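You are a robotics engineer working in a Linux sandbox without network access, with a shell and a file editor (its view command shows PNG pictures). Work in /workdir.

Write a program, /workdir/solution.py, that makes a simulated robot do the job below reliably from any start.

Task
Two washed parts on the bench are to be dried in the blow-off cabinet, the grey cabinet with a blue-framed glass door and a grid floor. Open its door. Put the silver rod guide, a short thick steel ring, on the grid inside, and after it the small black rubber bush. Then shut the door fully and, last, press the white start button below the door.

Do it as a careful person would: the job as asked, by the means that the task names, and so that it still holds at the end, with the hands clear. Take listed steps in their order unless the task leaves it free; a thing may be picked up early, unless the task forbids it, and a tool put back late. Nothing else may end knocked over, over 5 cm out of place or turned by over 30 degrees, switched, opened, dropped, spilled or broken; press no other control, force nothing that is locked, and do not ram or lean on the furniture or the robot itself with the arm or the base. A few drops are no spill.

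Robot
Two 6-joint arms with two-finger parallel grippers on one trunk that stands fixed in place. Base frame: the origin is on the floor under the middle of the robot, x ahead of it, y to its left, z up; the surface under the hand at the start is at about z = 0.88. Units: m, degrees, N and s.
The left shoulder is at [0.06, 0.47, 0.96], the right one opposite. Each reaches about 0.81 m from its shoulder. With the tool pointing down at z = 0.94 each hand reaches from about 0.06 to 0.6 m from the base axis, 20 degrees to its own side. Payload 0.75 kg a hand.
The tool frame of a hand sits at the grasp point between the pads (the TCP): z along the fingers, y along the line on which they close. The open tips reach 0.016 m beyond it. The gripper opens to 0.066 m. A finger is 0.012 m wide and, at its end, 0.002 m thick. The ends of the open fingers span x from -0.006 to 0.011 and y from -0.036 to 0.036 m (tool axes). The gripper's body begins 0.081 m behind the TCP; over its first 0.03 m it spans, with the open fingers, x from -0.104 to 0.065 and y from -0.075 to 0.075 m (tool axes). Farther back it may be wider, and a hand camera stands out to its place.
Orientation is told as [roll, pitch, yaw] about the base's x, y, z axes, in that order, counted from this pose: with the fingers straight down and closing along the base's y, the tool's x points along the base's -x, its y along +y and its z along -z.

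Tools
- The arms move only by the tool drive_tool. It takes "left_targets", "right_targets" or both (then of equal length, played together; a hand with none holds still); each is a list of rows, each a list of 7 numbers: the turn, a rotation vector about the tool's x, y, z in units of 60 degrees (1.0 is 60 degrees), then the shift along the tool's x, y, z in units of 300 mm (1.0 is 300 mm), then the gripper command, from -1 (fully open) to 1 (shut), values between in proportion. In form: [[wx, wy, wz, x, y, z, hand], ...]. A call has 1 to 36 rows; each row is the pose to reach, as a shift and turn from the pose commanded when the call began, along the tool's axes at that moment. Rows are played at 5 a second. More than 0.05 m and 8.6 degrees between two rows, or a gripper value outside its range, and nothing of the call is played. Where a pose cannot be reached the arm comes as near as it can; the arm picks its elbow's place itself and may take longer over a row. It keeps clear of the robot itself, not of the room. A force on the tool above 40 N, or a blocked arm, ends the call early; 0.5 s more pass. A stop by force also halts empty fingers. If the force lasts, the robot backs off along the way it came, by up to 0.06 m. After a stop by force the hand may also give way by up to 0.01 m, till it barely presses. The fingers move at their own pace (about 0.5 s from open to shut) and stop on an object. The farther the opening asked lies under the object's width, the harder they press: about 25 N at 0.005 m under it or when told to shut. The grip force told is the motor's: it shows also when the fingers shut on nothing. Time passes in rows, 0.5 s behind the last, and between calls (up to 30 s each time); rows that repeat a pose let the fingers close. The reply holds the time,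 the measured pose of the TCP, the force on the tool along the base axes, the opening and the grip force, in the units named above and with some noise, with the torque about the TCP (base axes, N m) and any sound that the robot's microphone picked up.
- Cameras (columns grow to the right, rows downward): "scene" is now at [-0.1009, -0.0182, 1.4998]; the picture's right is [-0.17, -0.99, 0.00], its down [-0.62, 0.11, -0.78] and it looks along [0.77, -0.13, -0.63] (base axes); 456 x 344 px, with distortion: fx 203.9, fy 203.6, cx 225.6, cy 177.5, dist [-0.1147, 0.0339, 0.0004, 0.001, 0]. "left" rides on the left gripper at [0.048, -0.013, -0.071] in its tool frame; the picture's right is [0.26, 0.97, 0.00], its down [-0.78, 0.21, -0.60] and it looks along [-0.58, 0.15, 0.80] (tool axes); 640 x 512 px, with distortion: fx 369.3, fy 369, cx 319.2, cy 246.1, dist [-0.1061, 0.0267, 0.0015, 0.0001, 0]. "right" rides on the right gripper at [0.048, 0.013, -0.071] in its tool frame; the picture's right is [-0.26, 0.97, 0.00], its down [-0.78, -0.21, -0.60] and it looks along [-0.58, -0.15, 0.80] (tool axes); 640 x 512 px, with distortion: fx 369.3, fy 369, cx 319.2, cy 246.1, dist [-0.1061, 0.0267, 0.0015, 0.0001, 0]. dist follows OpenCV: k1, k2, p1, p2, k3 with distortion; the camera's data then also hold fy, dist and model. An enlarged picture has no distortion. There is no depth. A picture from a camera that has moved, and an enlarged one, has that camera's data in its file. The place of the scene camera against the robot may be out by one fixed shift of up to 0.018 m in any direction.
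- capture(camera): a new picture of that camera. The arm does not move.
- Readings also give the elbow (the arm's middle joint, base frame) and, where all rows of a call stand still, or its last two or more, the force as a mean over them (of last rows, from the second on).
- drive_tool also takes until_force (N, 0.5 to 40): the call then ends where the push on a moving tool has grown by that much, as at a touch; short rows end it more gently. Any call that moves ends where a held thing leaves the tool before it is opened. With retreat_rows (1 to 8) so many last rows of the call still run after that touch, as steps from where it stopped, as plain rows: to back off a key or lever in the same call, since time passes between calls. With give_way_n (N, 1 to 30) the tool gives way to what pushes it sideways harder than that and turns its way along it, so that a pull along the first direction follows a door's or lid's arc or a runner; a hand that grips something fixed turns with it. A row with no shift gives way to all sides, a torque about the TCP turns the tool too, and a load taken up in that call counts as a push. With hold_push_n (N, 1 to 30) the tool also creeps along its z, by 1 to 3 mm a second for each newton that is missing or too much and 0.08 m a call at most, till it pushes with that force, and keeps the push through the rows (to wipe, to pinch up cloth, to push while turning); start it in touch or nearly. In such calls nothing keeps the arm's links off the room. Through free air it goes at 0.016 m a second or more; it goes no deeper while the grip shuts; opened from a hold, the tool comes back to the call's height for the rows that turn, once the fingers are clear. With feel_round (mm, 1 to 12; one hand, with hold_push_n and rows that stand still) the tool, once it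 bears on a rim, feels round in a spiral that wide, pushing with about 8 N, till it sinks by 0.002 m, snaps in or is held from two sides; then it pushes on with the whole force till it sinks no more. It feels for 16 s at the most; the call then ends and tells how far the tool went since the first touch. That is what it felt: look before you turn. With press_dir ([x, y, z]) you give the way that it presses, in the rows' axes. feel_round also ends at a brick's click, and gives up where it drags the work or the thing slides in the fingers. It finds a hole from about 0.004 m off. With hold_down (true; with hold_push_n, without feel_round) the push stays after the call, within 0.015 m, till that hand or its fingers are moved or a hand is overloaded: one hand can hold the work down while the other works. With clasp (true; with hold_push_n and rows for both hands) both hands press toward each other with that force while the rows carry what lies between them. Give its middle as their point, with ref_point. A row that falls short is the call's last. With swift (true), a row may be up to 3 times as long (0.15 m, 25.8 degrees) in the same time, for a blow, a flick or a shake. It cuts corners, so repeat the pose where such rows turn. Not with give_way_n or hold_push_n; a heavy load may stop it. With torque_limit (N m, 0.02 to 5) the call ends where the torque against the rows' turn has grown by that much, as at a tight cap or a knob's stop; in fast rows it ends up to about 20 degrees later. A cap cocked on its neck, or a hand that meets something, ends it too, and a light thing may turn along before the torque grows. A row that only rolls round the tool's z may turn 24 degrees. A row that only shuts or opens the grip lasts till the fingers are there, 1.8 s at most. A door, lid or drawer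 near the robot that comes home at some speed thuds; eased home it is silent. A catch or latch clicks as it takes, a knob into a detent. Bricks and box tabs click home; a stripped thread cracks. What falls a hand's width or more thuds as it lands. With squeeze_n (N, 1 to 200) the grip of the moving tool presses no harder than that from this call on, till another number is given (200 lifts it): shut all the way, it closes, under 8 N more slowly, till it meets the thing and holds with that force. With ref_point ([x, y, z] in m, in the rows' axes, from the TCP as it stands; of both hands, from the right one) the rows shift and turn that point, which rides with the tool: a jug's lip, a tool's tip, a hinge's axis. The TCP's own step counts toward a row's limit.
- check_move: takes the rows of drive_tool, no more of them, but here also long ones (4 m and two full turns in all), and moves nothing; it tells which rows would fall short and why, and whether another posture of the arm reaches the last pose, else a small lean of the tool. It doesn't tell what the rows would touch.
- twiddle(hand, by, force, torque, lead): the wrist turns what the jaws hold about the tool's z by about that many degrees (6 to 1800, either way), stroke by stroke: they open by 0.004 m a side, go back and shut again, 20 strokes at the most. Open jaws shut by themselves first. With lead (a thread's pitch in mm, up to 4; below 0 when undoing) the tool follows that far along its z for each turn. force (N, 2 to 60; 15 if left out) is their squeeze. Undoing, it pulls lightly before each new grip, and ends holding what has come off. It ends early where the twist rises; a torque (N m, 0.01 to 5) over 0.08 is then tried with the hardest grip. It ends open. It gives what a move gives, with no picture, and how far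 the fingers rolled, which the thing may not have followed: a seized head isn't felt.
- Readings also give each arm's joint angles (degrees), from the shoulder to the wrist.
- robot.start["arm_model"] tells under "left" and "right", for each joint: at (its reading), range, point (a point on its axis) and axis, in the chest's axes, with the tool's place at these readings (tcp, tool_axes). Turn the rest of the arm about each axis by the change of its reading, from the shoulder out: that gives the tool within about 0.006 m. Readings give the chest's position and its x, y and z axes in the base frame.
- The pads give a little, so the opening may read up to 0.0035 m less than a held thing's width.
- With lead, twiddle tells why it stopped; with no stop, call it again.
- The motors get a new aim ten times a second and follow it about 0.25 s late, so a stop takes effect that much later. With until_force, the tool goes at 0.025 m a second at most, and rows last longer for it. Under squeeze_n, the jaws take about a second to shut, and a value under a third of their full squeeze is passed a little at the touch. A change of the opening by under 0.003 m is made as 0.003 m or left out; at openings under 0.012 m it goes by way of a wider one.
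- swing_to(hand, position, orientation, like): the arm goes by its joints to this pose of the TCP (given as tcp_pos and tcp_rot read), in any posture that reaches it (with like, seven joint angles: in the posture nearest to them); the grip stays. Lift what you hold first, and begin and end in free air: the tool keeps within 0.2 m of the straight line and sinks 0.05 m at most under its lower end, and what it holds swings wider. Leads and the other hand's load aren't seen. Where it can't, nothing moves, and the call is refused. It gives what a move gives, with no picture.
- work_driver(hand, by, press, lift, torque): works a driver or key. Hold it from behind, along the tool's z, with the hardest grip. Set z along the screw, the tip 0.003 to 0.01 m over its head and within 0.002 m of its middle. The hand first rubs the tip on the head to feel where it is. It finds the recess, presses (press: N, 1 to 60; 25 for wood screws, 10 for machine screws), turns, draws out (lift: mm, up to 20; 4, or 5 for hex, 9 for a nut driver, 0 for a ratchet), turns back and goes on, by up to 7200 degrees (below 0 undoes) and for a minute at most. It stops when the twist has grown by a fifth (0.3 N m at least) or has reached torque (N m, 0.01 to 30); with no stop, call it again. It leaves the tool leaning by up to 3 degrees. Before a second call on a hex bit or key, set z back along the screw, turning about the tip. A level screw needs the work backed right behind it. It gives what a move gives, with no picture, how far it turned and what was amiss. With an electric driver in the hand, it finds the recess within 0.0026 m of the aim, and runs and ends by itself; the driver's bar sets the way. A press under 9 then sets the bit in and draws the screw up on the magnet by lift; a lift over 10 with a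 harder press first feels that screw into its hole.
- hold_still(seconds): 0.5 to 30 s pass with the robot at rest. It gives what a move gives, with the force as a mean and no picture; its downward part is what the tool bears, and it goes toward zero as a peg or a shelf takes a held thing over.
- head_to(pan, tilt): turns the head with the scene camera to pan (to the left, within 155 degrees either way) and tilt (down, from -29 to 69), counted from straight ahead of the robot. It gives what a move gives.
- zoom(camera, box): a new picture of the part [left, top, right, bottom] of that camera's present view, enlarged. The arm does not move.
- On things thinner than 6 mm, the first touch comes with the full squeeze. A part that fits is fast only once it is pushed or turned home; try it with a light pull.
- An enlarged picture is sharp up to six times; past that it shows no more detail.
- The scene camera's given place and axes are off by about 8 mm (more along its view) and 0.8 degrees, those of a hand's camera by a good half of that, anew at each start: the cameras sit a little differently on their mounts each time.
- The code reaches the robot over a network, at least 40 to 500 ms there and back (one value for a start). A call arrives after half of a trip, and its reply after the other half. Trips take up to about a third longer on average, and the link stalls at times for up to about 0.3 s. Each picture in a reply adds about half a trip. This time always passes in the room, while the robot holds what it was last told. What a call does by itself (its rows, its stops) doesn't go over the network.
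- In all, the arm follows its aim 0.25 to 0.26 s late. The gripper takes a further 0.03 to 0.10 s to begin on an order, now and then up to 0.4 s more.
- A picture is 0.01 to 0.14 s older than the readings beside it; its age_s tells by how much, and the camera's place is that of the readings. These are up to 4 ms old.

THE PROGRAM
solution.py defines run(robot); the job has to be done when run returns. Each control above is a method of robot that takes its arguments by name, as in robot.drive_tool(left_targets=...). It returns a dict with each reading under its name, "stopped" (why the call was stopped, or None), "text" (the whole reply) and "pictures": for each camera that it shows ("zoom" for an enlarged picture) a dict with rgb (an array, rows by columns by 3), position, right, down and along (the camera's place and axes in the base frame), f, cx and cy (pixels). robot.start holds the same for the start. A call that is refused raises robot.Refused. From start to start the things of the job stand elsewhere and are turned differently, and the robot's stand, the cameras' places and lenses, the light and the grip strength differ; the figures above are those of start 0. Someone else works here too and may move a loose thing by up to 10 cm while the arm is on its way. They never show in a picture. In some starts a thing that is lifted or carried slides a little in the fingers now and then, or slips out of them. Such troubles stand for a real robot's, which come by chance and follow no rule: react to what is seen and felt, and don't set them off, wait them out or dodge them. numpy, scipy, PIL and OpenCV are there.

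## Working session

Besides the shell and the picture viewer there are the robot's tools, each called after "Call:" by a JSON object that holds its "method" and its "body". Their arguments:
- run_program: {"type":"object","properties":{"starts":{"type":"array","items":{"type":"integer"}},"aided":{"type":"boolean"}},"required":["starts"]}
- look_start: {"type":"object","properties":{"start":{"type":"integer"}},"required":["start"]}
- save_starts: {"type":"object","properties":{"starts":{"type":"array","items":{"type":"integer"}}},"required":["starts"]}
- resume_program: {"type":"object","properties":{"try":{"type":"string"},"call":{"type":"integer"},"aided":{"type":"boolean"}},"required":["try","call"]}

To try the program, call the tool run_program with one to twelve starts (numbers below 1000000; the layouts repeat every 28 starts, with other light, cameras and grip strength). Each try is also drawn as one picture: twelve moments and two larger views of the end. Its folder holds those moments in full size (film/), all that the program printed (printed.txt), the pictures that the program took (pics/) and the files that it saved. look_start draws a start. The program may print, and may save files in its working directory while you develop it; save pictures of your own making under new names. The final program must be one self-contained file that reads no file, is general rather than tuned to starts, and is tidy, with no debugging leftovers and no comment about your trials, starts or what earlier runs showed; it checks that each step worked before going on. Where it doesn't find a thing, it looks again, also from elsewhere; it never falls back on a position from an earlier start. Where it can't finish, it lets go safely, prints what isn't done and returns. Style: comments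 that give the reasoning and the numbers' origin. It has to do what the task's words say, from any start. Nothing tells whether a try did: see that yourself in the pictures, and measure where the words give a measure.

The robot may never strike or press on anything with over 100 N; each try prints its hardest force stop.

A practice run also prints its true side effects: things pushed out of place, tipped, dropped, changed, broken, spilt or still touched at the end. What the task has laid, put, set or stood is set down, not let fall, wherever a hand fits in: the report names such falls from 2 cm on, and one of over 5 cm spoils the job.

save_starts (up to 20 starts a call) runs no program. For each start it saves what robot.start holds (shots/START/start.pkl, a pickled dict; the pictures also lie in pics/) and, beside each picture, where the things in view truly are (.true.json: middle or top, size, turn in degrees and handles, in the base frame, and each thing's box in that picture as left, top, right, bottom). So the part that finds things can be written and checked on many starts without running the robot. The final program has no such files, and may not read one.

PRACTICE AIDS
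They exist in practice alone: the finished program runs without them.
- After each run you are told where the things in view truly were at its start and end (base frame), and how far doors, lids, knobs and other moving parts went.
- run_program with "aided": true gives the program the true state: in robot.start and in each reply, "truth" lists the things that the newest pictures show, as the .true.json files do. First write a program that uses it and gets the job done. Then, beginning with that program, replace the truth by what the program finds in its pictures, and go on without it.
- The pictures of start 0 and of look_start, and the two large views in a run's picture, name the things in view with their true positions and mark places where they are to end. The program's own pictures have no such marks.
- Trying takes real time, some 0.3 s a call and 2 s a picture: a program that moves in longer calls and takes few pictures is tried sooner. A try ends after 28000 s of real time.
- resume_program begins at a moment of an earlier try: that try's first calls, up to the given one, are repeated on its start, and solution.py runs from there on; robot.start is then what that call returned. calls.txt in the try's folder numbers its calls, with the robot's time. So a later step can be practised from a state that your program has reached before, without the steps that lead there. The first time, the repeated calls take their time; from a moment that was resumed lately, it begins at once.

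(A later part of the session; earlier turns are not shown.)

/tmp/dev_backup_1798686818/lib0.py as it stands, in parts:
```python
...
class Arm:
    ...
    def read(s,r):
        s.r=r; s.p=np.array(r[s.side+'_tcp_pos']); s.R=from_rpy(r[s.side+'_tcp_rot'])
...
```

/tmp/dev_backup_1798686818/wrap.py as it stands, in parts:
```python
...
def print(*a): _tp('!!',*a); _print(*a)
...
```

Call:
{"method": "run_program", "body": {"starts": [112,114,116,117,119,121,122,123]}}

```text
start 112: the program ran to its end; ended at 245 s after 124 calls; force stops 0; side effects: none; picture: runs/016_start112/film.png
truly, at the start (base frame, m): blow-off cabinet door middle [0.483, -0.152, 1.162], turned to 0.0 degrees (shut 0.0, open 110.0); wet rod guide middle [0.377, -0.511, 0.891], turned -43.0 degrees; blow-off cabinet grid top [0.635, -0.15, 1.012], turned -90.0 degrees; test bush middle [0.355, -0.26, 0.895], turned 140.0 degrees; blow-off cabinet start button middle [0.468, -0.105, 0.915], slid to -0.0 (shut 0.0, open 0.004); salt test coupon middle [0.445, 0.34, 0.921], turned -90.0 degrees; salt spray chamber start button middle [0.37, 0.385, 0.83], slid to -0.0 (shut 0.0, open 0.004); venting drill guard door middle [0.484, -0.748, 1.264], turned to 0.0 degrees (shut 0.0, open 110.0); salt spray chamber stop button middle [0.37, 0.295, 0.83], slid to -0.0 (shut 0.0, open 0.004); blow-off cabinet stop button middle [0.468, -0.195, 0.915], slid to -0.0 (shut 0.0, open 0.004)
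truly, at the end (base frame, m): blow-off cabinet door middle [0.483, -0.152, 1.162], turned to -0.0 degrees (shut 0.0, open 110.0); wet rod guide middle [0.577, -0.131, 1.023], turned 34.0 degrees; blow-off cabinet grid top [0.635, -0.15, 1.012], turned -90.0 degrees; test bush middle [0.575, -0.209, 1.027], turned 138.0 degrees; blow-off cabinet start button middle [0.468, -0.105, 0.915], slid to -0.0 (shut 0.0, open 0.004); salt test coupon middle [0.445, 0.34, 0.921], turned -90.0 degrees; venting drill start button middle [0.468, -0.705, 0.915], slid to -0.0 (shut 0.0, open 0.004); salt spray chamber start button middle [0.37, 0.385, 0.83], slid to -0.0 (shut 0.0, open 0.004); blow-off cabinet stop button middle [0.468, -0.195, 0.915], slid to -0.0 (shut 0.0, open 0.004); venting drill guard door middle [0.484, -0.748, 1.264], turned to 0.0 degrees (shut 0.0, open 110.0); salt spray chamber stop button middle [0.37, 0.295, 0.83], slid to -0.0 (shut 0.0, open 0.004); venting drill stop button middle [0.468, -0.795, 0.915], slid to -0.0 (shut 0.0, open 0.004); air bench nuts drawer middle [0.526, -0.595, 0.747], slid to 0.0 (shut 0.0, open 0.352)
truly, parts that move: blow-off cabinet door turns from 0 (shut) to 110 (open) degrees: 0 at the start, 0 to 92.8 on the way, -0 at the end; blow-off cabinet start button slides from 0 (shut) to 4 (open) mm: -0 at the start, -0 to 4 on the way, -0 at the end; salt spray chamber start button slides from 0 (shut) to 4 (open) mm: -0 at the start, -0 to -0 on the way, -0 at the end; venting drill guard door turns from 0 (shut) to 110 (open) degrees: 0 at the start, 0 to 0 on the way, 0 at the end; salt spray chamber stop button slides from 0 (shut) to 4 (open) mm: -0 at the start, -0 to -0 on the way, -0 at the end; blow-off cabinet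 stop button slides from 0 (shut) to 4 (open) mm: -0 at the start, -0 to -0 on the way, -0 at the end; air bench nuts drawer slides from 0 (shut) to 352 (open) mm: 0 at the start, 0 to 0 on the way, 0 at the end; air bench hex keys drawer slides from 0 (shut) to 352 (open) mm: 0 at the start, 0 to 0 on the way, 0 at the end
Done: both parts are on the grid, the door is shut and the cabinet has started.

start 114: the program ran to its end; ended at 283 s after 125 calls; force stops 0; side effects: none; picture: runs/016_start114/film.png
truly, at the start (base frame, m): blow-off cabinet door middle [0.483, -0.052, 1.162], turned to 0.0 degrees (shut 0.0, open 110.0); wet rod guide middle [0.424, -0.469, 0.891], turned 40.0 degrees; blow-off cabinet grid top [0.635, -0.05, 1.012], turned -90.0 degrees; test bush middle [0.383, -0.118, 0.895], turned 161.0 degrees; blow-off cabinet start button middle [0.468, -0.005, 0.915], slid to -0.0 (shut 0.0, open 0.004); venting drill guard door middle [0.484, -0.648, 1.264], turned to 0.0 degrees (shut 0.0, open 110.0); salt test coupon middle [0.445, 0.44, 0.921], turned -90.0 degrees; venting drill start button middle [0.468, -0.605, 0.915], slid to -0.0 (shut 0.0, open 0.004); salt spray chamber start button middle [0.37, 0.485, 0.83], slid to -0.0 (shut 0.0, open 0.004); salt spray chamber stop button middle [0.37, 0.395, 0.83], slid to -0.0 (shut 0.0, open 0.004); venting drill stop button middle [0.468, -0.695, 0.915], slid to -0.0 (shut 0.0, open 0.004); venting drill drill middle [0.645, -0.672, 1.08], turned to -0.0 degrees (shut 0.0, open 360.0)
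truly, at the end (base frame, m): blow-off cabinet door middle [0.483, -0.052, 1.162], turned to -0.0 degrees (shut 0.0, open 110.0); wet rod guide middle [0.557, -0.055, 1.023], turned 110.0 degrees; test bush middle [0.556, -0.123, 1.027], turned 130.0 degrees; blow-off cabinet start button middle [0.468, -0.005, 0.915], slid to -0.0 (shut 0.0, open 0.004); salt test coupon middle [0.445, 0.44, 0.921], turned -90.0 degrees; venting drill start button middle [0.468, -0.605, 0.915], slid to -0.0 (shut 0.0, open 0.004); venting drill guard door middle [0.484, -0.648, 1.264], turned to 0.0 degrees (shut 0.0, open 110.0); salt spray chamber start button middle [0.37, 0.485, 0.83], slid to -0.0 (shut 0.0, open 0.004); salt spray chamber stop button middle [0.37, 0.395, 0.83], slid to -0.0 (shut 0.0, open 0.004); venting drill stop button middle [0.468, -0.695, 0.915], slid to -0.0 (shut 0.0, open 0.004); venting drill drill middle [0.645, -0.672, 1.08], turned to -0.0 degrees (shut 0.0, open 360.0); air bench nuts drawer middle [0.526, -0.495, 0.747], slid to 0.0 (shut 0.0, open 0.352); blow-off cabinet stop button middle [0.468, -0.095, 0.915], slid to -0.0 (shut 0.0, open 0.004)
truly, parts that move: blow-off cabinet door turns from 0 (shut) to 110 (open) degrees: 0 at the start, 0 to 93.8 on the way, -0 at the end; blow-off cabinet start button slides from 0 (shut) to 4 (open) mm: -0 at the start, -0 to 4 on the way, -0 at the end; venting drill guard door turns from 0 (shut) to 110 (open) degrees: 0 at the start, 0 to 0 on the way, 0 at the end; venting drill start button slides from 0 (shut) to 4 (open) mm: -0 at the start, -0 to -0 on the way, -0 at the end; salt spray chamber start button slides from 0 (shut) to 4 (open) mm: -0 at the start, -0 to -0 on the way, -0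 at the end; salt spray chamber stop button slides from 0 (shut) to 4 (open) mm: -0 at the start, -0 to -0 on the way, -0 at the end; venting drill stop button slides from 0 (shut) to 4 (open) mm: -0 at the start, -0 to -0 on the way, -0 at the end; venting drill drill turns from 0 (shut) to 360 (open) degrees: -0 at the start, -0 to -0 on the way, -0 at the end
Done: both parts are on the grid, the door is shut and the cabinet has started.

start 116: the program ran to its end; ended at 244 s after 121 calls; force stops 0; side effects: none; picture: runs/016_start116/film.png
truly, at the start (base frame, m): blow-off cabinet door middle [0.483, -0.152, 1.162], turned to 0.0 degrees (shut 0.0, open 110.0); wet rod guide middle [0.412, -0.403, 0.891], turned 26.0 degrees; blow-off cabinet grid top [0.635, -0.15, 1.012], turned -90.0 degrees; test bush middle [0.435, -0.228, 0.895], turned 44.0 degrees; blow-off cabinet start button middle [0.468, -0.105, 0.915], slid to -0.0 (shut 0.0, open 0.004); salt test coupon middle [0.445, 0.34, 0.921], turned -90.0 degrees; salt spray chamber start button middle [0.37, 0.385, 0.83], slid to -0.0 (shut 0.0, open 0.004); venting drill guard door middle [0.484, -0.748, 1.264], turned to 0.0 degrees (shut 0.0, open 110.0); venting drill start button middle [0.468, -0.705, 0.915], slid to -0.0 (shut 0.0, open 0.004); salt spray chamber stop button middle [0.37, 0.295, 0.83], slid to -0.0 (shut 0.0, open 0.004); blow-off cabinet stop button middle [0.468, -0.195, 0.915], slid to -0.0 (shut 0.0, open 0.004); venting drill stop button middle [0.468, -0.795, 0.915], slid to -0.0 (shut 0.0, open 0.004)
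truly, at the end (base frame, m): blow-off cabinet door middle [0.483, -0.152, 1.162], turned to -0.0 degrees (shut 0.0, open 110.0); wet rod guide middle [0.575, -0.131, 1.023], turned 32.0 degrees; blow-off cabinet grid top [0.635, -0.15, 1.012], turned -90.0 degrees; test bush middle [0.573, -0.21, 1.027], turned 30.0 degrees; blow-off cabinet start button middle [0.468, -0.105, 0.915], slid to -0.0 (shut 0.0, open 0.004); salt test coupon middle [0.445, 0.34, 0.921], turned -90.0 degrees; venting drill start button middle [0.468, -0.705, 0.915], slid to -0.0 (shut 0.0, open 0.004); salt spray chamber start button middle [0.37, 0.385, 0.83], slid to -0.0 (shut 0.0, open 0.004); venting drill guard door middle [0.484, -0.748, 1.264], turned to 0.0 degrees (shut 0.0, open 110.0); blow-off cabinet stop button middle [0.468, -0.195, 0.915], slid to -0.0 (shut 0.0, open 0.004); salt spray chamber stop button middle [0.37, 0.295, 0.83], slid to -0.0 (shut 0.0, open 0.004); venting drill stop button middle [0.468, -0.795, 0.915], slid to -0.0 (shut 0.0, open 0.004); air bench nuts drawer middle [0.526, -0.595, 0.747], slid to 0.0 (shut 0.0, open 0.352)
truly, parts that move: blow-off cabinet door turns from 0 (shut) to 110 (open) degrees: 0 at the start, 0 to 92.7 on the way, -0 at the end; blow-off cabinet start button slides from 0 (shut) to 4 (open) mm: -0 at the start, -0 to 4 on the way, -0 at the end; salt spray chamber start button slides from 0 (shut) to 4 (open) mm: -0 at the start, -0 to -0 on the way, -0 at the end; venting drill guard door turns from 0 (shut) to 110 (open) degrees: 0 at the start, 0 to 0 on the way, 0 at the end; venting drill start button slides from 0 (shut) to 4 (open) mm: -0 at the start, -0 to -0 on the way, -0 at the end; salt spray chamber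 stop button slides from 0 (shut) to 4 (open) mm: -0 at the start, -0 to -0 on the way, -0 at the end; blow-off cabinet stop button slides from 0 (shut) to 4 (open) mm: -0 at the start, -0 to -0 on the way, -0 at the end; venting drill stop button slides from 0 (shut) to 4 (open) mm: -0 at the start, -0 to -0 on the way, -0 at the end
Done: both parts are on the grid, the door is shut and the cabinet has started.

start 117: the program ran to its end; ended at 226 s after 121 calls; force stops 0; side effects: none; picture: runs/016_start117/film.png
truly, at the start (base frame, m): blow-off cabinet door middle [0.483, -0.052, 1.162], turned to 0.0 degrees (shut 0.0, open 110.0); wet rod guide middle [0.452, -0.293, 0.891], turned 67.0 degrees; blow-off cabinet grid top [0.635, -0.05, 1.012], turned -90.0 degrees; test bush middle [0.419, -0.197, 0.895], turned 115.0 degrees; blow-off cabinet start button middle [0.468, -0.005, 0.915], slid to -0.0 (shut 0.0, open 0.004); venting drill guard door middle [0.484, -0.648, 1.264], turned to 0.0 degrees (shut 0.0, open 110.0); salt test coupon middle [0.445, 0.44, 0.921], turned -90.0 degrees; venting drill start button middle [0.468, -0.605, 0.915], slid to -0.0 (shut 0.0, open 0.004); salt spray chamber start button middle [0.37, 0.485, 0.83], slid to -0.0 (shut 0.0, open 0.004); salt spray chamber stop button middle [0.37, 0.395, 0.83], slid to -0.0 (shut 0.0, open 0.004); venting drill stop button middle [0.468, -0.695, 0.915], slid to -0.0 (shut 0.0, open 0.004); venting drill drill middle [0.645, -0.672, 1.08], turned to -0.0 degrees (shut 0.0, open 360.0)
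truly, at the end (base frame, m): blow-off cabinet door middle [0.483, -0.052, 1.162], turned to -0.0 degrees (shut 0.0, open 110.0); wet rod guide middle [0.562, -0.06, 1.023], turned 65.0 degrees; blow-off cabinet grid top [0.635, -0.05, 1.012], turned -90.0 degrees; test bush middle [0.56, -0.123, 1.027], turned 108.0 degrees; blow-off cabinet start button middle [0.468, -0.005, 0.915], slid to -0.0 (shut 0.0, open 0.004); venting drill start button middle [0.468, -0.605, 0.915], slid to -0.0 (shut 0.0, open 0.004); salt test coupon middle [0.445, 0.44, 0.921], turned -90.0 degrees; venting drill guard door middle [0.484, -0.648, 1.264], turned to 0.0 degrees (shut 0.0, open 110.0); venting drill stop button middle [0.468, -0.695, 0.915], slid to -0.0 (shut 0.0, open 0.004); salt spray chamber start button middle [0.37, 0.485, 0.83], slid to -0.0 (shut 0.0, open 0.004); salt spray chamber stop button middle [0.37, 0.395, 0.83], slid to -0.0 (shut 0.0, open 0.004); venting drill drill middle [0.645, -0.672, 1.08], turned to -0.0 degrees (shut 0.0, open 360.0); air bench nuts drawer middle [0.526, -0.495, 0.747], slid to 0.0 (shut 0.0, open 0.352); venting drill drill slide middle [0.645, -0.754, 1.077], slid to 0.0 (shut 0.0, open 0.036); blow-off cabinet stop button middle [0.468, -0.095, 0.915], slid to -0.0 (shut 0.0, open 0.004)
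truly, parts that move: blow-off cabinet door turns from 0 (shut) to 110 (open) degrees: 0 at the start, 0 to 92.7 on the way, -0 at the end; blow-off cabinet start button slides from 0 (shut) to 4 (open) mm: -0 at the start, -0 to 4 on the way, -0 at the end; venting drill guard door turns from 0 (shut) to 110 (open) degrees: 0 at the start, 0 to 0 on the way, 0 at the end; venting drill start button slides from 0 (shut) to 4 (open) mm: -0 at the start, -0 to -0 on the way, -0 at the end; salt spray chamber start button slides from 0 (shut) to 4 (open) mm: -0 at the start, -0 to -0 on the way, -0 at the end; salt spray chamber stop button slides from 0 (shut) to 4 (open) mm: -0 at the start, -0 to -0 on the way, -0 at the end; venting drill stop button slides from 0 (shut) to 4 (open) mm: -0 at the start, -0 to -0 on the way, -0 at the end; venting drill drill turns from 0 (shut) to 360 (open) degrees: -0 at the start, -0 to -0 on the way, -0 at the end
Done: both parts are on the grid, the door is shut and the cabinet has started.

start 119: the program ran to its end; ended at 236 s after 123 calls; force stops 0; side effects: none; picture: runs/016_start119/film.png
truly, at the start (base frame, m): blow-off cabinet door middle [0.483, -0.102, 1.162], turned to 0.0 degrees (shut 0.0, open 110.0); wet rod guide middle [0.45, -0.305, 0.891], turned 18.0 degrees; test bush middle [0.337, -0.309, 0.895], turned -103.0 degrees; blow-off cabinet start button middle [0.468, -0.055, 0.915], slid to -0.0 (shut 0.0, open 0.004); salt test coupon middle [0.445, 0.39, 0.921], turned -90.0 degrees; venting drill guard door middle [0.484, -0.698, 1.264], turned to 0.0 degrees (shut 0.0, open 110.0); salt spray chamber start button middle [0.37, 0.435, 0.83], slid to -0.0 (shut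 0.0, open 0.004); venting drill start button middle [0.468, -0.655, 0.915], slid to -0.0 (shut 0.0, open 0.004); salt spray chamber stop button middle [0.37, 0.345, 0.83], slid to -0.0 (shut 0.0, open 0.004); venting drill stop button middle [0.468, -0.745, 0.915], slid to -0.0 (shut 0.0, open 0.004); venting drill drill middle [0.645, -0.722, 1.08], turned to -0.0 degrees (shut 0.0, open 360.0); blow-off cabinet stop button middle [0.468, -0.145, 0.915], slid to -0.0 (shut 0.0, open 0.004)
truly, at the end (base frame, m): blow-off cabinet door middle [0.483, -0.102, 1.162], turned to -0.0 degrees (shut 0.0, open 110.0); wet rod guide middle [0.561, -0.111, 1.023], turned 65.0 degrees; blow-off cabinet grid top [0.635, -0.1, 1.012], turned -90.0 degrees; test bush middle [0.56, -0.173, 1.027], turned -76.0 degrees; blow-off cabinet start button middle [0.468, -0.055, 0.915], slid to -0.0 (shut 0.0, open 0.004); salt test coupon middle [0.445, 0.39, 0.921], turned -90.0 degrees; venting drill start button middle [0.468, -0.655, 0.915], slid to -0.0 (shut 0.0, open 0.004); venting drill guard door middle [0.484, -0.698, 1.264], turned to 0.0 degrees (shut 0.0, open 110.0); salt spray chamber start button middle [0.37, 0.435, 0.83], slid to -0.0 (shut 0.0, open 0.004); salt spray chamber stop button middle [0.37, 0.345, 0.83], slid to -0.0 (shut 0.0, open 0.004); venting drill stop button middle [0.468, -0.745, 0.915], slid to -0.0 (shut 0.0, open 0.004); blow-off cabinet stop button middle [0.468, -0.145, 0.915], slid to -0.0 (shut 0.0, open 0.004); venting drill drill middle [0.645, -0.722, 1.08], turned to -0.0 degrees (shut 0.0, open 360.0); air bench nuts drawer middle [0.526, -0.545, 0.747], slid to 0.0 (shut 0.0, open 0.352)
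truly, parts that move: blow-off cabinet door turns from 0 (shut) to 110 (open) degrees: 0 at the start, 0 to 92.5 on the way, -0 at the end; blow-off cabinet start button slides from 0 (shut) to 4 (open) mm: -0 at the start, -0 to 4 on the way, -0 at the end; venting drill guard door turns from 0 (shut) to 110 (open) degrees: 0 at the start, 0 to 0 on the way, 0 at the end; salt spray chamber start button slides from 0 (shut) to 4 (open) mm: -0 at the start, -0 to -0 on the way, -0 at the end; venting drill start button slides from 0 (shut) to 4 (open) mm: -0 at the start, -0 to -0 on the way, -0 at the end; salt spray chamber stop button slides from 0 (shut) to 4 (open) mm: -0 at the start, -0 to -0 on the way, -0 at the end; venting drill stop button slides from 0 (shut) to 4 (open) mm: -0 at the start, -0 to -0 on the way, -0 at the end; venting drill drill turns from 0 (shut) to 360 (open) degrees: -0 at the start, -0 to -0 on the way, -0 at the end
Done: both parts are on the grid, the door is shut and the cabinet has started.

start 121: the program ran to its end; ended at 229 s after 120 calls; force stops 0; side effects: none; picture: runs/016_start121/film.png
truly, at the start (base frame, m): blow-off cabinet door middle [0.483, -0.052, 1.162], turned to 0.0 degrees (shut 0.0, open 110.0); wet rod guide middle [0.378, -0.268, 0.891], turned 116.0 degrees; blow-off cabinet grid top [0.635, -0.05, 1.012], turned -90.0 degrees; test bush middle [0.418, -0.054, 0.895], turned 161.0 degrees; blow-off cabinet start button middle [0.468, -0.005, 0.915], slid to -0.0 (shut 0.0, open 0.004); venting drill guard door middle [0.484, -0.648, 1.264], turned to 0.0 degrees (shut 0.0, open 110.0); salt test coupon middle [0.445, 0.44, 0.921], turned -90.0 degrees; venting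 drill start button middle [0.468, -0.605, 0.915], slid to -0.0 (shut 0.0, open 0.004); salt spray chamber start button middle [0.37, 0.485, 0.83], slid to -0.0 (shut 0.0, open 0.004); salt spray chamber stop button middle [0.37, 0.395, 0.83], slid to -0.0 (shut 0.0, open 0.004); venting drill stop button middle [0.468, -0.695, 0.915], slid to -0.0 (shut 0.0, open 0.004); venting drill drill middle [0.645, -0.672, 1.08], turned to -0.0 degrees (shut 0.0, open 360.0)
truly, at the end (base frame, m): blow-off cabinet door middle [0.483, -0.052, 1.162], turned to -0.0 degrees (shut 0.0, open 110.0); wet rod guide middle [0.557, -0.04, 1.023], turned 101.0 degrees; blow-off cabinet grid top [0.635, -0.05, 1.012], turned -90.0 degrees; test bush middle [0.572, -0.121, 1.027], turned 143.0 degrees; blow-off cabinet start button middle [0.468, -0.005, 0.915], slid to -0.0 (shut 0.0, open 0.004); venting drill start button middle [0.468, -0.605, 0.915], slid to -0.0 (shut 0.0, open 0.004); salt test coupon middle [0.445, 0.44, 0.921], turned -90.0 degrees; venting drill guard door middle [0.484, -0.648, 1.264], turned to 0.0 degrees (shut 0.0, open 110.0); venting drill stop button middle [0.468, -0.695, 0.915], slid to -0.0 (shut 0.0, open 0.004); salt spray chamber start button middle [0.37, 0.485, 0.83], slid to -0.0 (shut 0.0, open 0.004); salt spray chamber stop button middle [0.37, 0.395, 0.83], slid to -0.0 (shut 0.0, open 0.004); venting drill drill middle [0.645, -0.672, 1.08], turned to -0.0 degrees (shut 0.0, open 360.0); air bench nuts drawer middle [0.526, -0.495, 0.747], slid to 0.0 (shut 0.0, open 0.352); venting drill drill slide middle [0.645, -0.754, 1.077], slid to 0.0 (shut 0.0, open 0.036)
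truly, parts that move: blow-off cabinet door turns from 0 (shut) to 110 (open) degrees: 0 at the start, 0 to 92.3 on the way, -0 at the end; blow-off cabinet start button slides from 0 (shut) to 4 (open) mm: -0 at the start, -0 to 4 on the way, -0 at the end; venting drill guard door turns from 0 (shut) to 110 (open) degrees: 0 at the start, 0 to 0 on the way, 0 at the end; venting drill start button slides from 0 (shut) to 4 (open) mm: -0 at the start, -0 to -0 on the way, -0 at the end; salt spray chamber start button slides from 0 (shut) to 4 (open) mm: -0 at the start, -0 to -0 on the way, -0 at the end; salt spray chamber stop button slides from 0 (shut) to 4 (open) mm: -0 at the start, -0 to -0 on the way, -0 at the end; venting drill stop button slides from 0 (shut) to 4 (open) mm: -0 at the start, -0 to -0 on the way, -0 at the end; venting drill drill turns from 0 (shut) to 360 (open) degrees: -0 at the start, -0 to -0 on the way, -0 at the end
Done: both parts are on the grid, the door is shut and the cabinet has started.

start 122: the program ran to its end; ended at 239 s after 120 calls; force stops 0; side effects: none; picture: runs/016_start122/film.png
truly, at the start (base frame, m): blow-off cabinet door middle [0.483, -0.052, 1.162], turned to 0.0 degrees (shut 0.0, open 110.0); wet rod guide middle [0.452, -0.391, 0.891], turned -33.0 degrees; blow-off cabinet grid top [0.635, -0.05, 1.012], turned -90.0 degrees; test bush middle [0.352, -0.306, 0.895], turned -63.0 degrees; blow-off cabinet start button middle [0.468, -0.005, 0.915], slid to -0.0 (shut 0.0, open 0.004); venting drill guard door middle [0.484, -0.648, 1.264], turned to 0.0 degrees (shut 0.0, open 110.0); salt test coupon middle [0.445, 0.44, 0.921], turned -90.0 degrees; venting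 drill start button middle [0.468, -0.605, 0.915], slid to -0.0 (shut 0.0, open 0.004); salt spray chamber start button middle [0.37, 0.485, 0.83], slid to -0.0 (shut 0.0, open 0.004); salt spray chamber stop button middle [0.37, 0.395, 0.83], slid to -0.0 (shut 0.0, open 0.004); venting drill drill middle [0.645, -0.672, 1.08], turned to -0.0 degrees (shut 0.0, open 360.0)
truly, at the end (base frame, m): blow-off cabinet door middle [0.483, -0.052, 1.162], turned to -0.0 degrees (shut 0.0, open 110.0); wet rod guide middle [0.56, -0.057, 1.023], turned 10.0 degrees; test bush middle [0.556, -0.123, 1.027], turned -39.0 degrees; blow-off cabinet start button middle [0.468, -0.005, 0.915], slid to -0.0 (shut 0.0, open 0.004); venting drill start button middle [0.468, -0.605, 0.915], slid to -0.0 (shut 0.0, open 0.004); salt test coupon middle [0.445, 0.44, 0.921], turned -90.0 degrees; venting drill guard door middle [0.484, -0.648, 1.264], turned to 0.0 degrees (shut 0.0, open 110.0); venting drill stop button middle [0.468, -0.695, 0.915], slid to -0.0 (shut 0.0, open 0.004); salt spray chamber start button middle [0.37, 0.485, 0.83], slid to -0.0 (shut 0.0, open 0.004); salt spray chamber stop button middle [0.37, 0.395, 0.83], slid to -0.0 (shut 0.0, open 0.004); venting drill drill middle [0.645, -0.672, 1.08], turned to -0.0 degrees (shut 0.0, open 360.0); air bench nuts drawer middle [0.526, -0.495, 0.747], slid to 0.0 (shut 0.0, open 0.352); venting drill drill slide middle [0.645, -0.754, 1.077], slid to 0.0 (shut 0.0, open 0.036)
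truly, parts that move: blow-off cabinet door turns from 0 (shut) to 110 (open) degrees: 0 at the start, 0 to 92.6 on the way, -0 at the end; blow-off cabinet start button slides from 0 (shut) to 4 (open) mm: -0 at the start, -0 to 4 on the way, -0 at the end; venting drill guard door turns from 0 (shut) to 110 (open) degrees: 0 at the start, 0 to 0 on the way, 0 at the end; venting drill start button slides from 0 (shut) to 4 (open) mm: -0 at the start, -0 to -0 on the way, -0 at the end; salt spray chamber start button slides from 0 (shut) to 4 (open) mm: -0 at the start, -0 to -0 on the way, -0 at the end; salt spray chamber stop button slides from 0 (shut) to 4 (open) mm: -0 at the start, -0 to -0 on the way, -0 at the end; venting drill drill turns from 0 (shut) to 360 (open) degrees: -0 at the start, -0 to -0 on the way, -0 at the end; blow-off cabinet stop button slides from 0 (shut) to 4 (open) mm: -0 at the start, -0 to -0 on the way, -0 at the end
Done: both parts are on the grid, the door is shut and the cabinet has started.

start 123: the program ran to its end; ended at 236 s after 120 calls; force stops 0; side effects: none; picture: runs/016_start123/film.png
truly, at the start (base frame, m): blow-off cabinet door middle [0.483, -0.152, 1.162], turned to 0.0 degrees (shut 0.0, open 110.0); wet rod guide middle [0.336, -0.463, 0.891], turned -64.0 degrees; blow-off cabinet grid top [0.635, -0.15, 1.012], turned -90.0 degrees; test bush middle [0.351, -0.374, 0.895], turned -35.0 degrees; blow-off cabinet start button middle [0.468, -0.105, 0.915], slid to -0.0 (shut 0.0, open 0.004); salt test coupon middle [0.445, 0.34, 0.921], turned -90.0 degrees; salt spray chamber start button middle [0.37, 0.385, 0.83], slid to -0.0 (shut 0.0, open 0.004); venting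 drill guard door middle [0.484, -0.748, 1.264], turned to 0.0 degrees (shut 0.0, open 110.0); venting drill start button middle [0.468, -0.705, 0.915], slid to -0.0 (shut 0.0, open 0.004); salt spray chamber stop button middle [0.37, 0.295, 0.83], slid to -0.0 (shut 0.0, open 0.004); blow-off cabinet stop button middle [0.468, -0.195, 0.915], slid to -0.0 (shut 0.0, open 0.004); venting drill stop button middle [0.468, -0.795, 0.915], slid to -0.0 (shut 0.0, open 0.004)
truly, at the end (base frame, m): blow-off cabinet door middle [0.483, -0.152, 1.162], turned to -0.0 degrees (shut 0.0, open 110.0); wet rod guide middle [0.577, -0.13, 1.023], turned -86.0 degrees; blow-off cabinet grid top [0.635, -0.15, 1.012], turned -90.0 degrees; test bush middle [0.577, -0.209, 1.027], turned -82.0 degrees; blow-off cabinet start button middle [0.468, -0.105, 0.915], slid to -0.0 (shut 0.0, open 0.004); salt test coupon middle [0.445, 0.34, 0.921], turned -90.0 degrees; venting drill start button middle [0.468, -0.705, 0.915], slid to -0.0 (shut 0.0, open 0.004); salt spray chamber start button middle [0.37, 0.385, 0.83], slid to -0.0 (shut 0.0, open 0.004); venting drill guard door middle [0.484, -0.748, 1.264], turned to 0.0 degrees (shut 0.0, open 110.0); blow-off cabinet stop button middle [0.468, -0.195, 0.915], slid to -0.0 (shut 0.0, open 0.004); salt spray chamber stop button middle [0.37, 0.295, 0.83], slid to -0.0 (shut 0.0, open 0.004); venting drill stop button middle [0.468, -0.795, 0.915], slid to -0.0 (shut 0.0, open 0.004); air bench nuts drawer middle [0.526, -0.595, 0.747], slid to 0.0 (shut 0.0, open 0.352)
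truly, parts that move: blow-off cabinet door turns from 0 (shut) to 110 (open) degrees: 0 at the start, 0 to 92.4 on the way, -0 at the end; blow-off cabinet start button slides from 0 (shut) to 4 (open) mm: -0 at the start, -0 to 4 on the way, -0 at the end; salt spray chamber start button slides from 0 (shut) to 4 (open) mm: -0 at the start, -0 to -0 on the way, -0 at the end; venting drill guard door turns from 0 (shut) to 110 (open) degrees: 0 at the start, 0 to 0 on the way, 0 at the end; venting drill start button slides from 0 (shut) to 4 (open) mm: -0 at the start, -0 to -0 on the way, -0 at the end; salt spray chamber stop button slides from 0 (shut) to 4 (open) mm: -0 at the start, -0 to -0 on the way, -0 at the end; blow-off cabinet stop button slides from 0 (shut) to 4 (open) mm: -0 at the start, -0 to -0 on the way, -0 at the end; venting drill stop button slides from 0 (shut) to 4 (open) mm: -0 at the start, -0 to -0 on the way, -0 at the end
Done: both parts are on the grid, the door is shut and the cabinet has started.
```

```bash
cd /workdir/dev && cat > summ.py <<'EOF'
import re,sys,glob,numpy as np
for d in sorted(sum((glob.glob(f'/workdir/runs/{a}*') for a in sys.argv[1:]),[])):
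    t=open(d+'/trace.txt').read()
    f=lambda p:[float(x) for x in re.findall(p,t)]
    cams=re.findall(r'fit_camera \[([^\]]*)\] \[([^\]]*)\] angle \S+ n (\d+)/(\d+)',t)
    rows=re.findall(r'#(\d+) \S+ (\S+) [rl]\d+ p\[[^\]]*\] lag \[([^\]]*)\] \S+ F\[([^\]]*)\]',t)
    F=[(np.linalg.norm(np.array(r[3].split(),float)),r[1]) for r in rows]; L=[(np.linalg.norm(np.array(r[2].split(),float)[:2]),r[1]) for r in rows]
    ss=[s for s in f(r'search_part .* score (\S+)')]
    print(d[-12:].strip('/s'),'cab',f(r'fit_cabinet.*share (\S+)'),'mnt',max(f(r'fit_mount.*share (\S+)')),'door',f(r'fit_door (\S+)'),min(f(r'fit_door.*share (\S+)')),
      'srch',min(s for s in ss if s>.3),max([0]+[s for s in ss if s<=.3]),'trk',min(f(r'track_part.*score (\S+)')),'camfit',min(round(int(c[2])/int(c[3]),2) for c in cams),'e0',cams[0][0].split(),
      '\n     Fmax %.0f %s'%max(F),'lagxy %.0f %s'%max(L),'grips',re.findall(r'grip<pick .* o(\S+) g',t),[l for l in re.findall(r'!! (.*)',t) if not l.startswith('Done')],'short',t.count('out of reach'),'thud',t.count('thud'))
EOF
python3 summ.py 016
```

```text
016_start112 cab [0.91] mnt 1.0 door [42.87, 92.99, 26.2, 0.05] 0.69 srch 0.54 0 trk 0.57 camfit 0.69 e0 ['-3.5', '-16.8', '7.2'] 
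     Fmax 33 move<swing_back lagxy 9 move<press_home grips ['27.9', '28.2'] [] short 0 thud 0
016_start114 cab [0.91] mnt 0.97 door [41.52, 94.22, 13.26, 0.13] 0.87 srch 0.6 0 trk 0.65 camfit 0.67 e0 ['4.7', '-15.6', '-4.8'] 
     Fmax 33 move<press_home lagxy 8 move<press_home grips ['28.4', '28.1'] [] short 0 thud 0
016_start116 cab [0.9] mnt 0.97 door [41.63, 92.94, 26.36, -0.01] 0.82 srch 0.59 0 trk 0.58 camfit 0.74 e0 ['12.2', '11.5', '1.1'] 
     Fmax 32 move<press_home lagxy 9 move<press_home grips ['28.0', '28.3'] [] short 0 thud 0
016_start117 cab [0.91] mnt 0.94 door [41.62, 92.65, 16.84, 0.09] 0.87 srch 0.61 0 trk 0.58 camfit 0.74 e0 ['-7.8', '-6.3', '0.7'] 
     Fmax 33 move<press_home lagxy 9 move<press_home grips ['27.9', '27.9'] [] short 0 thud 0
016_start119 cab [0.91] mnt 0.96 door [41.6, 92.53, 21.64, 0.04] 0.83 srch 0.58 0 trk 0.59 camfit 0.64 e0 ['-4.3', '3.6', '1.2'] 
     Fmax 36 move<press_home lagxy 8 move<press_home grips ['27.8', '27.8'] [] short 0 thud 0
016_start121 cab [0.9] mnt 0.96 door [41.46, 92.25, 15.74, 0.14] 0.9 srch 0.6 0.02 trk 0.55 camfit 0.58 e0 ['-17.7', '2.9', '6.5'] 
     Fmax 28 move<swing_back lagxy 6 travel<press_start grips ['27.7', '27.9'] [] short 0 thud 0
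016_start122 cab [0.91] mnt 0.96 door [41.75, 92.69, 13.02, 0.05] 0.86 srch 0.59 0 trk 0.57 camfit 0.63 e0 ['7.6', '5.3', '2.4'] 
     Fmax 29 move<place lagxy 7 move<press_home grips ['28.4', '28.4'] [] short 0 thud 0
016_start123 cab [0.9] mnt 0.99 door [41.87, 92.26, 28.41, 0.06] 0.75 srch 0.54 0 trk 0.59 camfit 0.76 e0 ['-11.4', '2.7', '-0.7'] 
     Fmax 34 move<press_home lagxy 9 move<press_home grips ['27.8', '28.4'] [] short 0 thud 0
```

```bash
cd /workdir/runs && grep "swing_back\|press_home" 016_start112/trace.txt | cut -c1-170; grep -h "swing_back" 016_start1{16,23}/trace.txt | cut -c1-170
```

```text
#84 154.0 grip<swing_back l3 p[0.301 0.471 1.158] lag [0 0 0] 0.2 F[ 1 -1  3] o0.0 g25 J[  0 -19  91   0 109   0]  
#85 160.5 travel<swing_back l29 p[0.218 0.114 1.044] lag [1 2 0] 1.0 F[2 2 6] o0.0 g26 J[ 44 -10 122  63  57 -96]  
#86 168.4 move<swing_back l36 p[ 0.279 -0.13   1.038] lag [ 2  3 -6] 0.9 F[-4 18 -2] o0.0 g25 J[ 73  25  76 -25  25  29]  
#87 170.8 move<swing_back l8 p[ 0.318 -0.168  1.036] lag [ 1  1 -8] 1.1 F[-5 19 -2] o0.0 g26 J[ 74  39  52 -34  40  42]  
#88 173.1 move<swing_back l8 p[ 0.338 -0.184  1.036] lag [-2  0 -7] 1.0 F[-9 31 -6] o0.0 g25 J[ 74  49  35 -34  50  42]  
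#89 174.6 move<swing_back l4 p[ 0.289 -0.157  1.012] lag [  3  -2 -32] 3.2 F[  6 -28   1] o0.0 g25 J[ 78  38  58 -44  45  55]  
#90 181.8 travel<swing_back l32 p[0.302 0.47  1.155] lag [ 1  0 -3] 0.6 F[10 -1  6] o0.0 g25 J[  0 -19  91   0 109   0]  
#93 185.0 grip<press_home r3 p[ 0.313 -0.453  1.091] lag [ 0  0 -2] 0.4 F[4 2 2] o0.0 g26 J[  6 -32 115  -3  78   7]  
#94 192.2 travel<press_home r28 p[ 0.244 -0.259  1.287] lag [-5  7  0] 1.1 F[-4 11  8] o0.0 g26 J[ 94 -29 105 -79  92  74]  
#95 198.3 move<press_home r27 p[ 0.418 -0.325  1.285] lag [-4  0 -3] 0.3 F[-10  -3 -10] o0.0 g26 J[ 39 -27 103 -56  43  55]  
#96 200.1 move<press_home r5 p[ 0.438 -0.327  1.285] lag [-3  0 -3] 0.3 F[-10  -3  -8] o0.0 g26 J[ 35 -24 101 -53  40  52]  
#97 201.3 move<press_home r3 p[ 0.447 -0.327  1.285] lag [-3  0 -3] 0.3 F[-10  -4  -8] o0.0 g26 J[ 34 -23 100 -52  38  52]  {'heard': 'click'}
#98 202.4 move<press_home r2 p[ 0.45  -0.327  1.284] lag [-4  0 -3] 0.3 F[-10  -4  -8] o0.0 g26 J[ 34 -22 100 -52  38  51]  
#99 203.7 move<press_home r3 p[ 0.454 -0.327  1.285] lag [-3  0 -3] 0.3 F[-10  -3  -8] o0.0 g26 J[ 33 -22  99 -52  38  51]  
#100 204.8 move<press_home r2 p[ 0.459 -0.326  1.285] lag [-3  0 -2] 0.4 F[-10  -2  -8] o0.0 g26 J[ 33 -21  98 -51  37  50]  
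#101 205.9 move<press_home r2 p[ 0.463 -0.326  1.285] lag [-3  0 -3] 0.3 F[-9 -4 -9] o0.0 g26 J[ 32 -20  98 -51  37  50]  
#102 207.1 move<press_home r2 p[ 0.464 -0.326  1.285] lag [-5  0 -3] 0.5 F[-18  -5 -11] o0.0 g26 J[ 32 -20  98 -50  37  50]  
#103 208.3 move<press_home r3 p[ 0.465 -0.326  1.285] lag [-9  1 -3] 0.8 F[-27  -7 -14] o0.0 g26 J[ 32 -20  98 -50  36  50]  
#104 210.1 move<press_home r5 p[ 0.384 -0.322  1.284] lag [ 2  5 -4] 0.7 F[9 5 9] o0.0 g26 J[ 46 -31 106 -60  50  58]  
#105 213.4 travel<park<press_home r13 p[ 0.315 -0.452  1.091] lag [ 2  1 -2] 0.2 F[12  2  5] o0.0 g26 J[  6 -32 115  -3  78   8]  
#83 154.1 grip<swing_back l3 p[0.3   0.47  1.158] lag [0 0 0] 0.2 F[ 2 -2  4] o0.0 g23 J[  0 -19  91   0 109   0]  
#84 160.4 travel<swing_back l28 p[0.24  0.149 1.045] lag [1 1 1] 1.0 F[2 0 7] o0.0 g23 J[  35  -10  122   62   64 -100]  
#85 168.3 move<swing_back l36 p[ 0.293 -0.092  1.038] lag [ 1  3 -6] 0.9 F[-4 17 -2] o0.0 g23 J[ 69  19  86 -18  20  20]  
#86 170.8 move<swing_back l9 p[ 0.339 -0.136  1.036] lag [ 2  1 -7] 0.9 F[-6 22 -4] o0.0 g24 J[ 71  33  64 -34  34  41]  
#87 173.1 move<swing_back l8 p[ 0.358 -0.152  1.036] lag [-1  0 -7] 0.9 F[-9 26 -6] o0.0 g23 J[ 71  40  51 -36  42  44]  
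#88 174.6 move<swing_back l4 p[ 0.309 -0.127  1.014] lag [  2  -3 -30] 3.0 F[  6 -24   2] o0.0 g24 J[ 76  32  68 -46  40  57]  
#89 181.7 travel<swing_back l31 p[0.304 0.469 1.155] lag [ 4 -1 -3] 0.6 F[11  0  9] o0.0 g23 J[  0 -18  91   0 109   0]  
#81 148.4 grip<swing_back l3 p[0.301 0.47  1.158] lag [0 0 0] 0.1 F[ 2 -1  3] o0.0 g24 J[  0 -19  91   0 109   0]  
#82 154.9 travel<swing_back l29 p[0.216 0.139 1.045] lag [2 2 1] 0.9 F[2 1 6] o0.0 g25 J[ 40 -13 124  62  61 -98]  
#83 162.7 move<swing_back l36 p[ 0.27  -0.102  1.036] lag [ 1  3 -8] 1.0 F[-2 18 -4] o0.0 g25 J[ 73  19  86 -25  21  29]  
#84 165.1 move<swing_back l9 p[ 0.314 -0.146  1.036] lag [ 0  1 -8] 1.1 F[-6 22 -4] o0.0 g26 J[ 74  33  63 -37  36  45]  
#85 167.3 move<swing_back l8 p[ 0.336 -0.162  1.035] lag [ 0  0 -9] 1.4 F[-8 28 -6] o0.0 g25 J[ 74  41  49 -38  45  47]  
#86 168.7 move<swing_back l4 p[ 0.287 -0.136  1.014] lag [  4  -1 -29] 3.2 F[  5 -26   2] o0.0 g25 J[ 78  33  66 -47  43  59]  
#87 175.8 travel<swing_back l32 p[0.303 0.47  1.156] lag [ 2  0 -2] 0.6 F[ 7 -1  2] o0.0 g25 J[  0 -18  91   0 109   0]  
```

```bash
cd /workdir/dev; ls; wc -l p1_head.py p2_vision.py p3_arm.py p4_job.py p5_run.py; cat p1_head.py
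```

```text
ba.py
e1.py
e2.py
e3.py
e4.py
e5.py
e6.py
e7.py
fake.py
fake2.py
fing.py
ld.py
lib0.py
mk.sh
p1_head.py
p2_vision.py
p3_arm.bak
p3_arm.py
p4_job.bak
p4_job.py
p5_run.py
summ.py
t10.py
t11.py
t12.py
t13.py
t14.py
t15.py
t16.py
t17.py
t18.py
t19.py
t2.py
t20.py
t21.py
t22.py
t23.py
t24.py
t3.py
t30.py
t31.py
t32.py
t33.py
t34.py
t35.py
t36.py
t4.py
t5.py
t6.py
t7.py
t8.py
t9.py
vis0.py
wrap.py
  115 p1_head.py
  409 p2_vision.py
  296 p3_arm.py
  538 p4_job.py
   23 p5_run.py
 1381 total
"""Dry the rod guide and the rubber bush in the blow-off cabinet.

The right hand pulls the door ajar by its handle and pushes it wide open, then sets the two parts
on the grid. The left hand swings the door most of the way back, the right hand presses it home
and presses START.

The arms' readings are a centimetre and some degrees off, so every aim is taken by eye: outline
models of the cabinet, the parts and the robot's own fingers are fitted to the edges in the
pictures. Lengths are in metres and angles in degrees throughout.
"""
import itertools

import cv2
import numpy as np
from scipy.ndimage import map_coordinates
from scipy.optimize import least_squares
from scipy.spatial.transform import Rotation

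# The cabinet, measured in enlarged pictures. Its frame has the origin on the floor under the
# hinge, x into the cabinet (the shut door's face is x = 0), y to the left and z up.
BENCH_Z = 0.88
BENCH_EDGE_X = -0.165
GRID_X, GRID_Y, GRID_Z = 0.04, (-0.378, -0.038), 1.012       # its front edge, sides and top
DOOR = ((0.0, 0.015), (-0.418, 0.002), (1.004, 1.320))      # x, y and z ranges
WINDOW = ((-0.373, -0.043), (1.049, 1.275))                 # y and z ranges
# Corners (y, z) of the blue plate with the buttons, less its two labels and its display.
PANEL = [(-0.308, 0.8875), (-0.2755, 0.8875), (-0.2755, 0.8955), (-0.2305, 0.8955),
         (-0.2305, 0.8875), (-0.1855, 0.8875), (-0.1855, 0.8955), (-0.1405, 0.8955),
         (-0.1405, 0.8875), (-0.108, 0.8875), (-0.108, 0.9925), (-0.141, 0.9925),
         (-0.141, 0.947), (-0.275, 0.947), (-0.275, 0.9925), (-0.308, 0.9925)]
BEZELS = [(-0.163, 0.915), (-0.253, 0.915)]                 # 30 mm rings round START and STOP
HANDLE = np.array([-0.038, -0.396, 1.162])                  # middle of the upright 12 mm bar
START_BUTTON = np.array([-0.013, -0.163, 0.915])            # middle of its 22 mm face
LAMPS = np.array([[-0.008, -0.123, 0.969], [-0.008, -0.293, 0.977]])    # amber and green
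DISPLAY = np.array([-0.005, -0.208, 0.969])

# Outline of an open finger as the hand camera sees it, in tool axes: along its upper edge to the
# tip, across the tip and back along the pad. Triangulated from the two mirror-image fingers.
FINGER = np.array([[0.0123, 0.0422, -0.0057], [0.0077, 0.0331, 0.0162],
                   [-0.0025, 0.0330, 0.0160], [-0.0210, 0.0377, -0.0397]])
TIP = np.array([0.0026, 0.0, 0.016])     # middle between the fingertips, in tool axes
FULL_OPENING = 0.066


class Failed(Exception):
    """A step could not be done; the text says what was seen or felt."""


# ---------------------------------------------------------------------------------- poses

def frame(position=(0, 0, 0), axes=np.eye(3)):
    pose = np.eye(4)
    pose[:3, :3], pose[:3, 3] = axes, position
    return pose


def turn(axis, *angles):
    return Rotation.from_euler(axis, angles if len(angles) > 1 else angles[0],
                               degrees=True).as_matrix()


def rotvec(vector):
    return Rotation.from_rotvec(vector, degrees=True).as_matrix()


def rotvec_of(axes):
    return Rotation.from_matrix(axes).as_rotvec(degrees=True)


def apply(pose, points):
    return np.asarray(points, float) @ pose[:3, :3].T + pose[:3, 3]


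def unit(vectors):
    return vectors / np.maximum(np.linalg.norm(vectors, axis=-1, keepdims=True), 1e-12)


def shifted(pose, shift):
    return frame(pose[:3, 3] + shift, pose[:3, :3])


def nudged(pose, error):
    """The pose moved by error[:3] and turned about its own origin by error[3:]."""
    return frame(pose[:3, 3] + error[:3], rotvec(error[3:]) @ pose[:3, :3])


def difference(pose, other):
    """The error that nudges `other` onto `pose`."""
    return np.r_[pose[:3, 3] - other[:3, 3], rotvec_of(pose[:3, :3] @ other[:3, :3].T)]


def tool_axes(roll, pitch, yaw):
    return turn("xyz", roll, pitch, yaw) @ np.diag([-1.0, 1.0, -1.0])


def tip_pose(tip, tilt, yaw):
    """Tool pose with the fingertips at `tip`, leaning `tilt` from straight down toward `yaw`."""
    axes = tool_axes(0, -tilt, yaw)
    return frame(np.asarray(tip) - axes @ TIP, axes)


def backed(pose, distance):
    return shifted(pose, -distance * pose[:3, 2])


def swung(cabinet, angle):
    """Frame of the door when it stands open by `angle`."""
    return cabinet @ frame(axes=turn("z", -angle))


def spot_under(pose):
    """The point of the bench or the grid that lies under a part."""
    return np.r_[pose[:2, 3], GRID_Z if pose[2, 3] > GRID_Z else BENCH_Z]
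```

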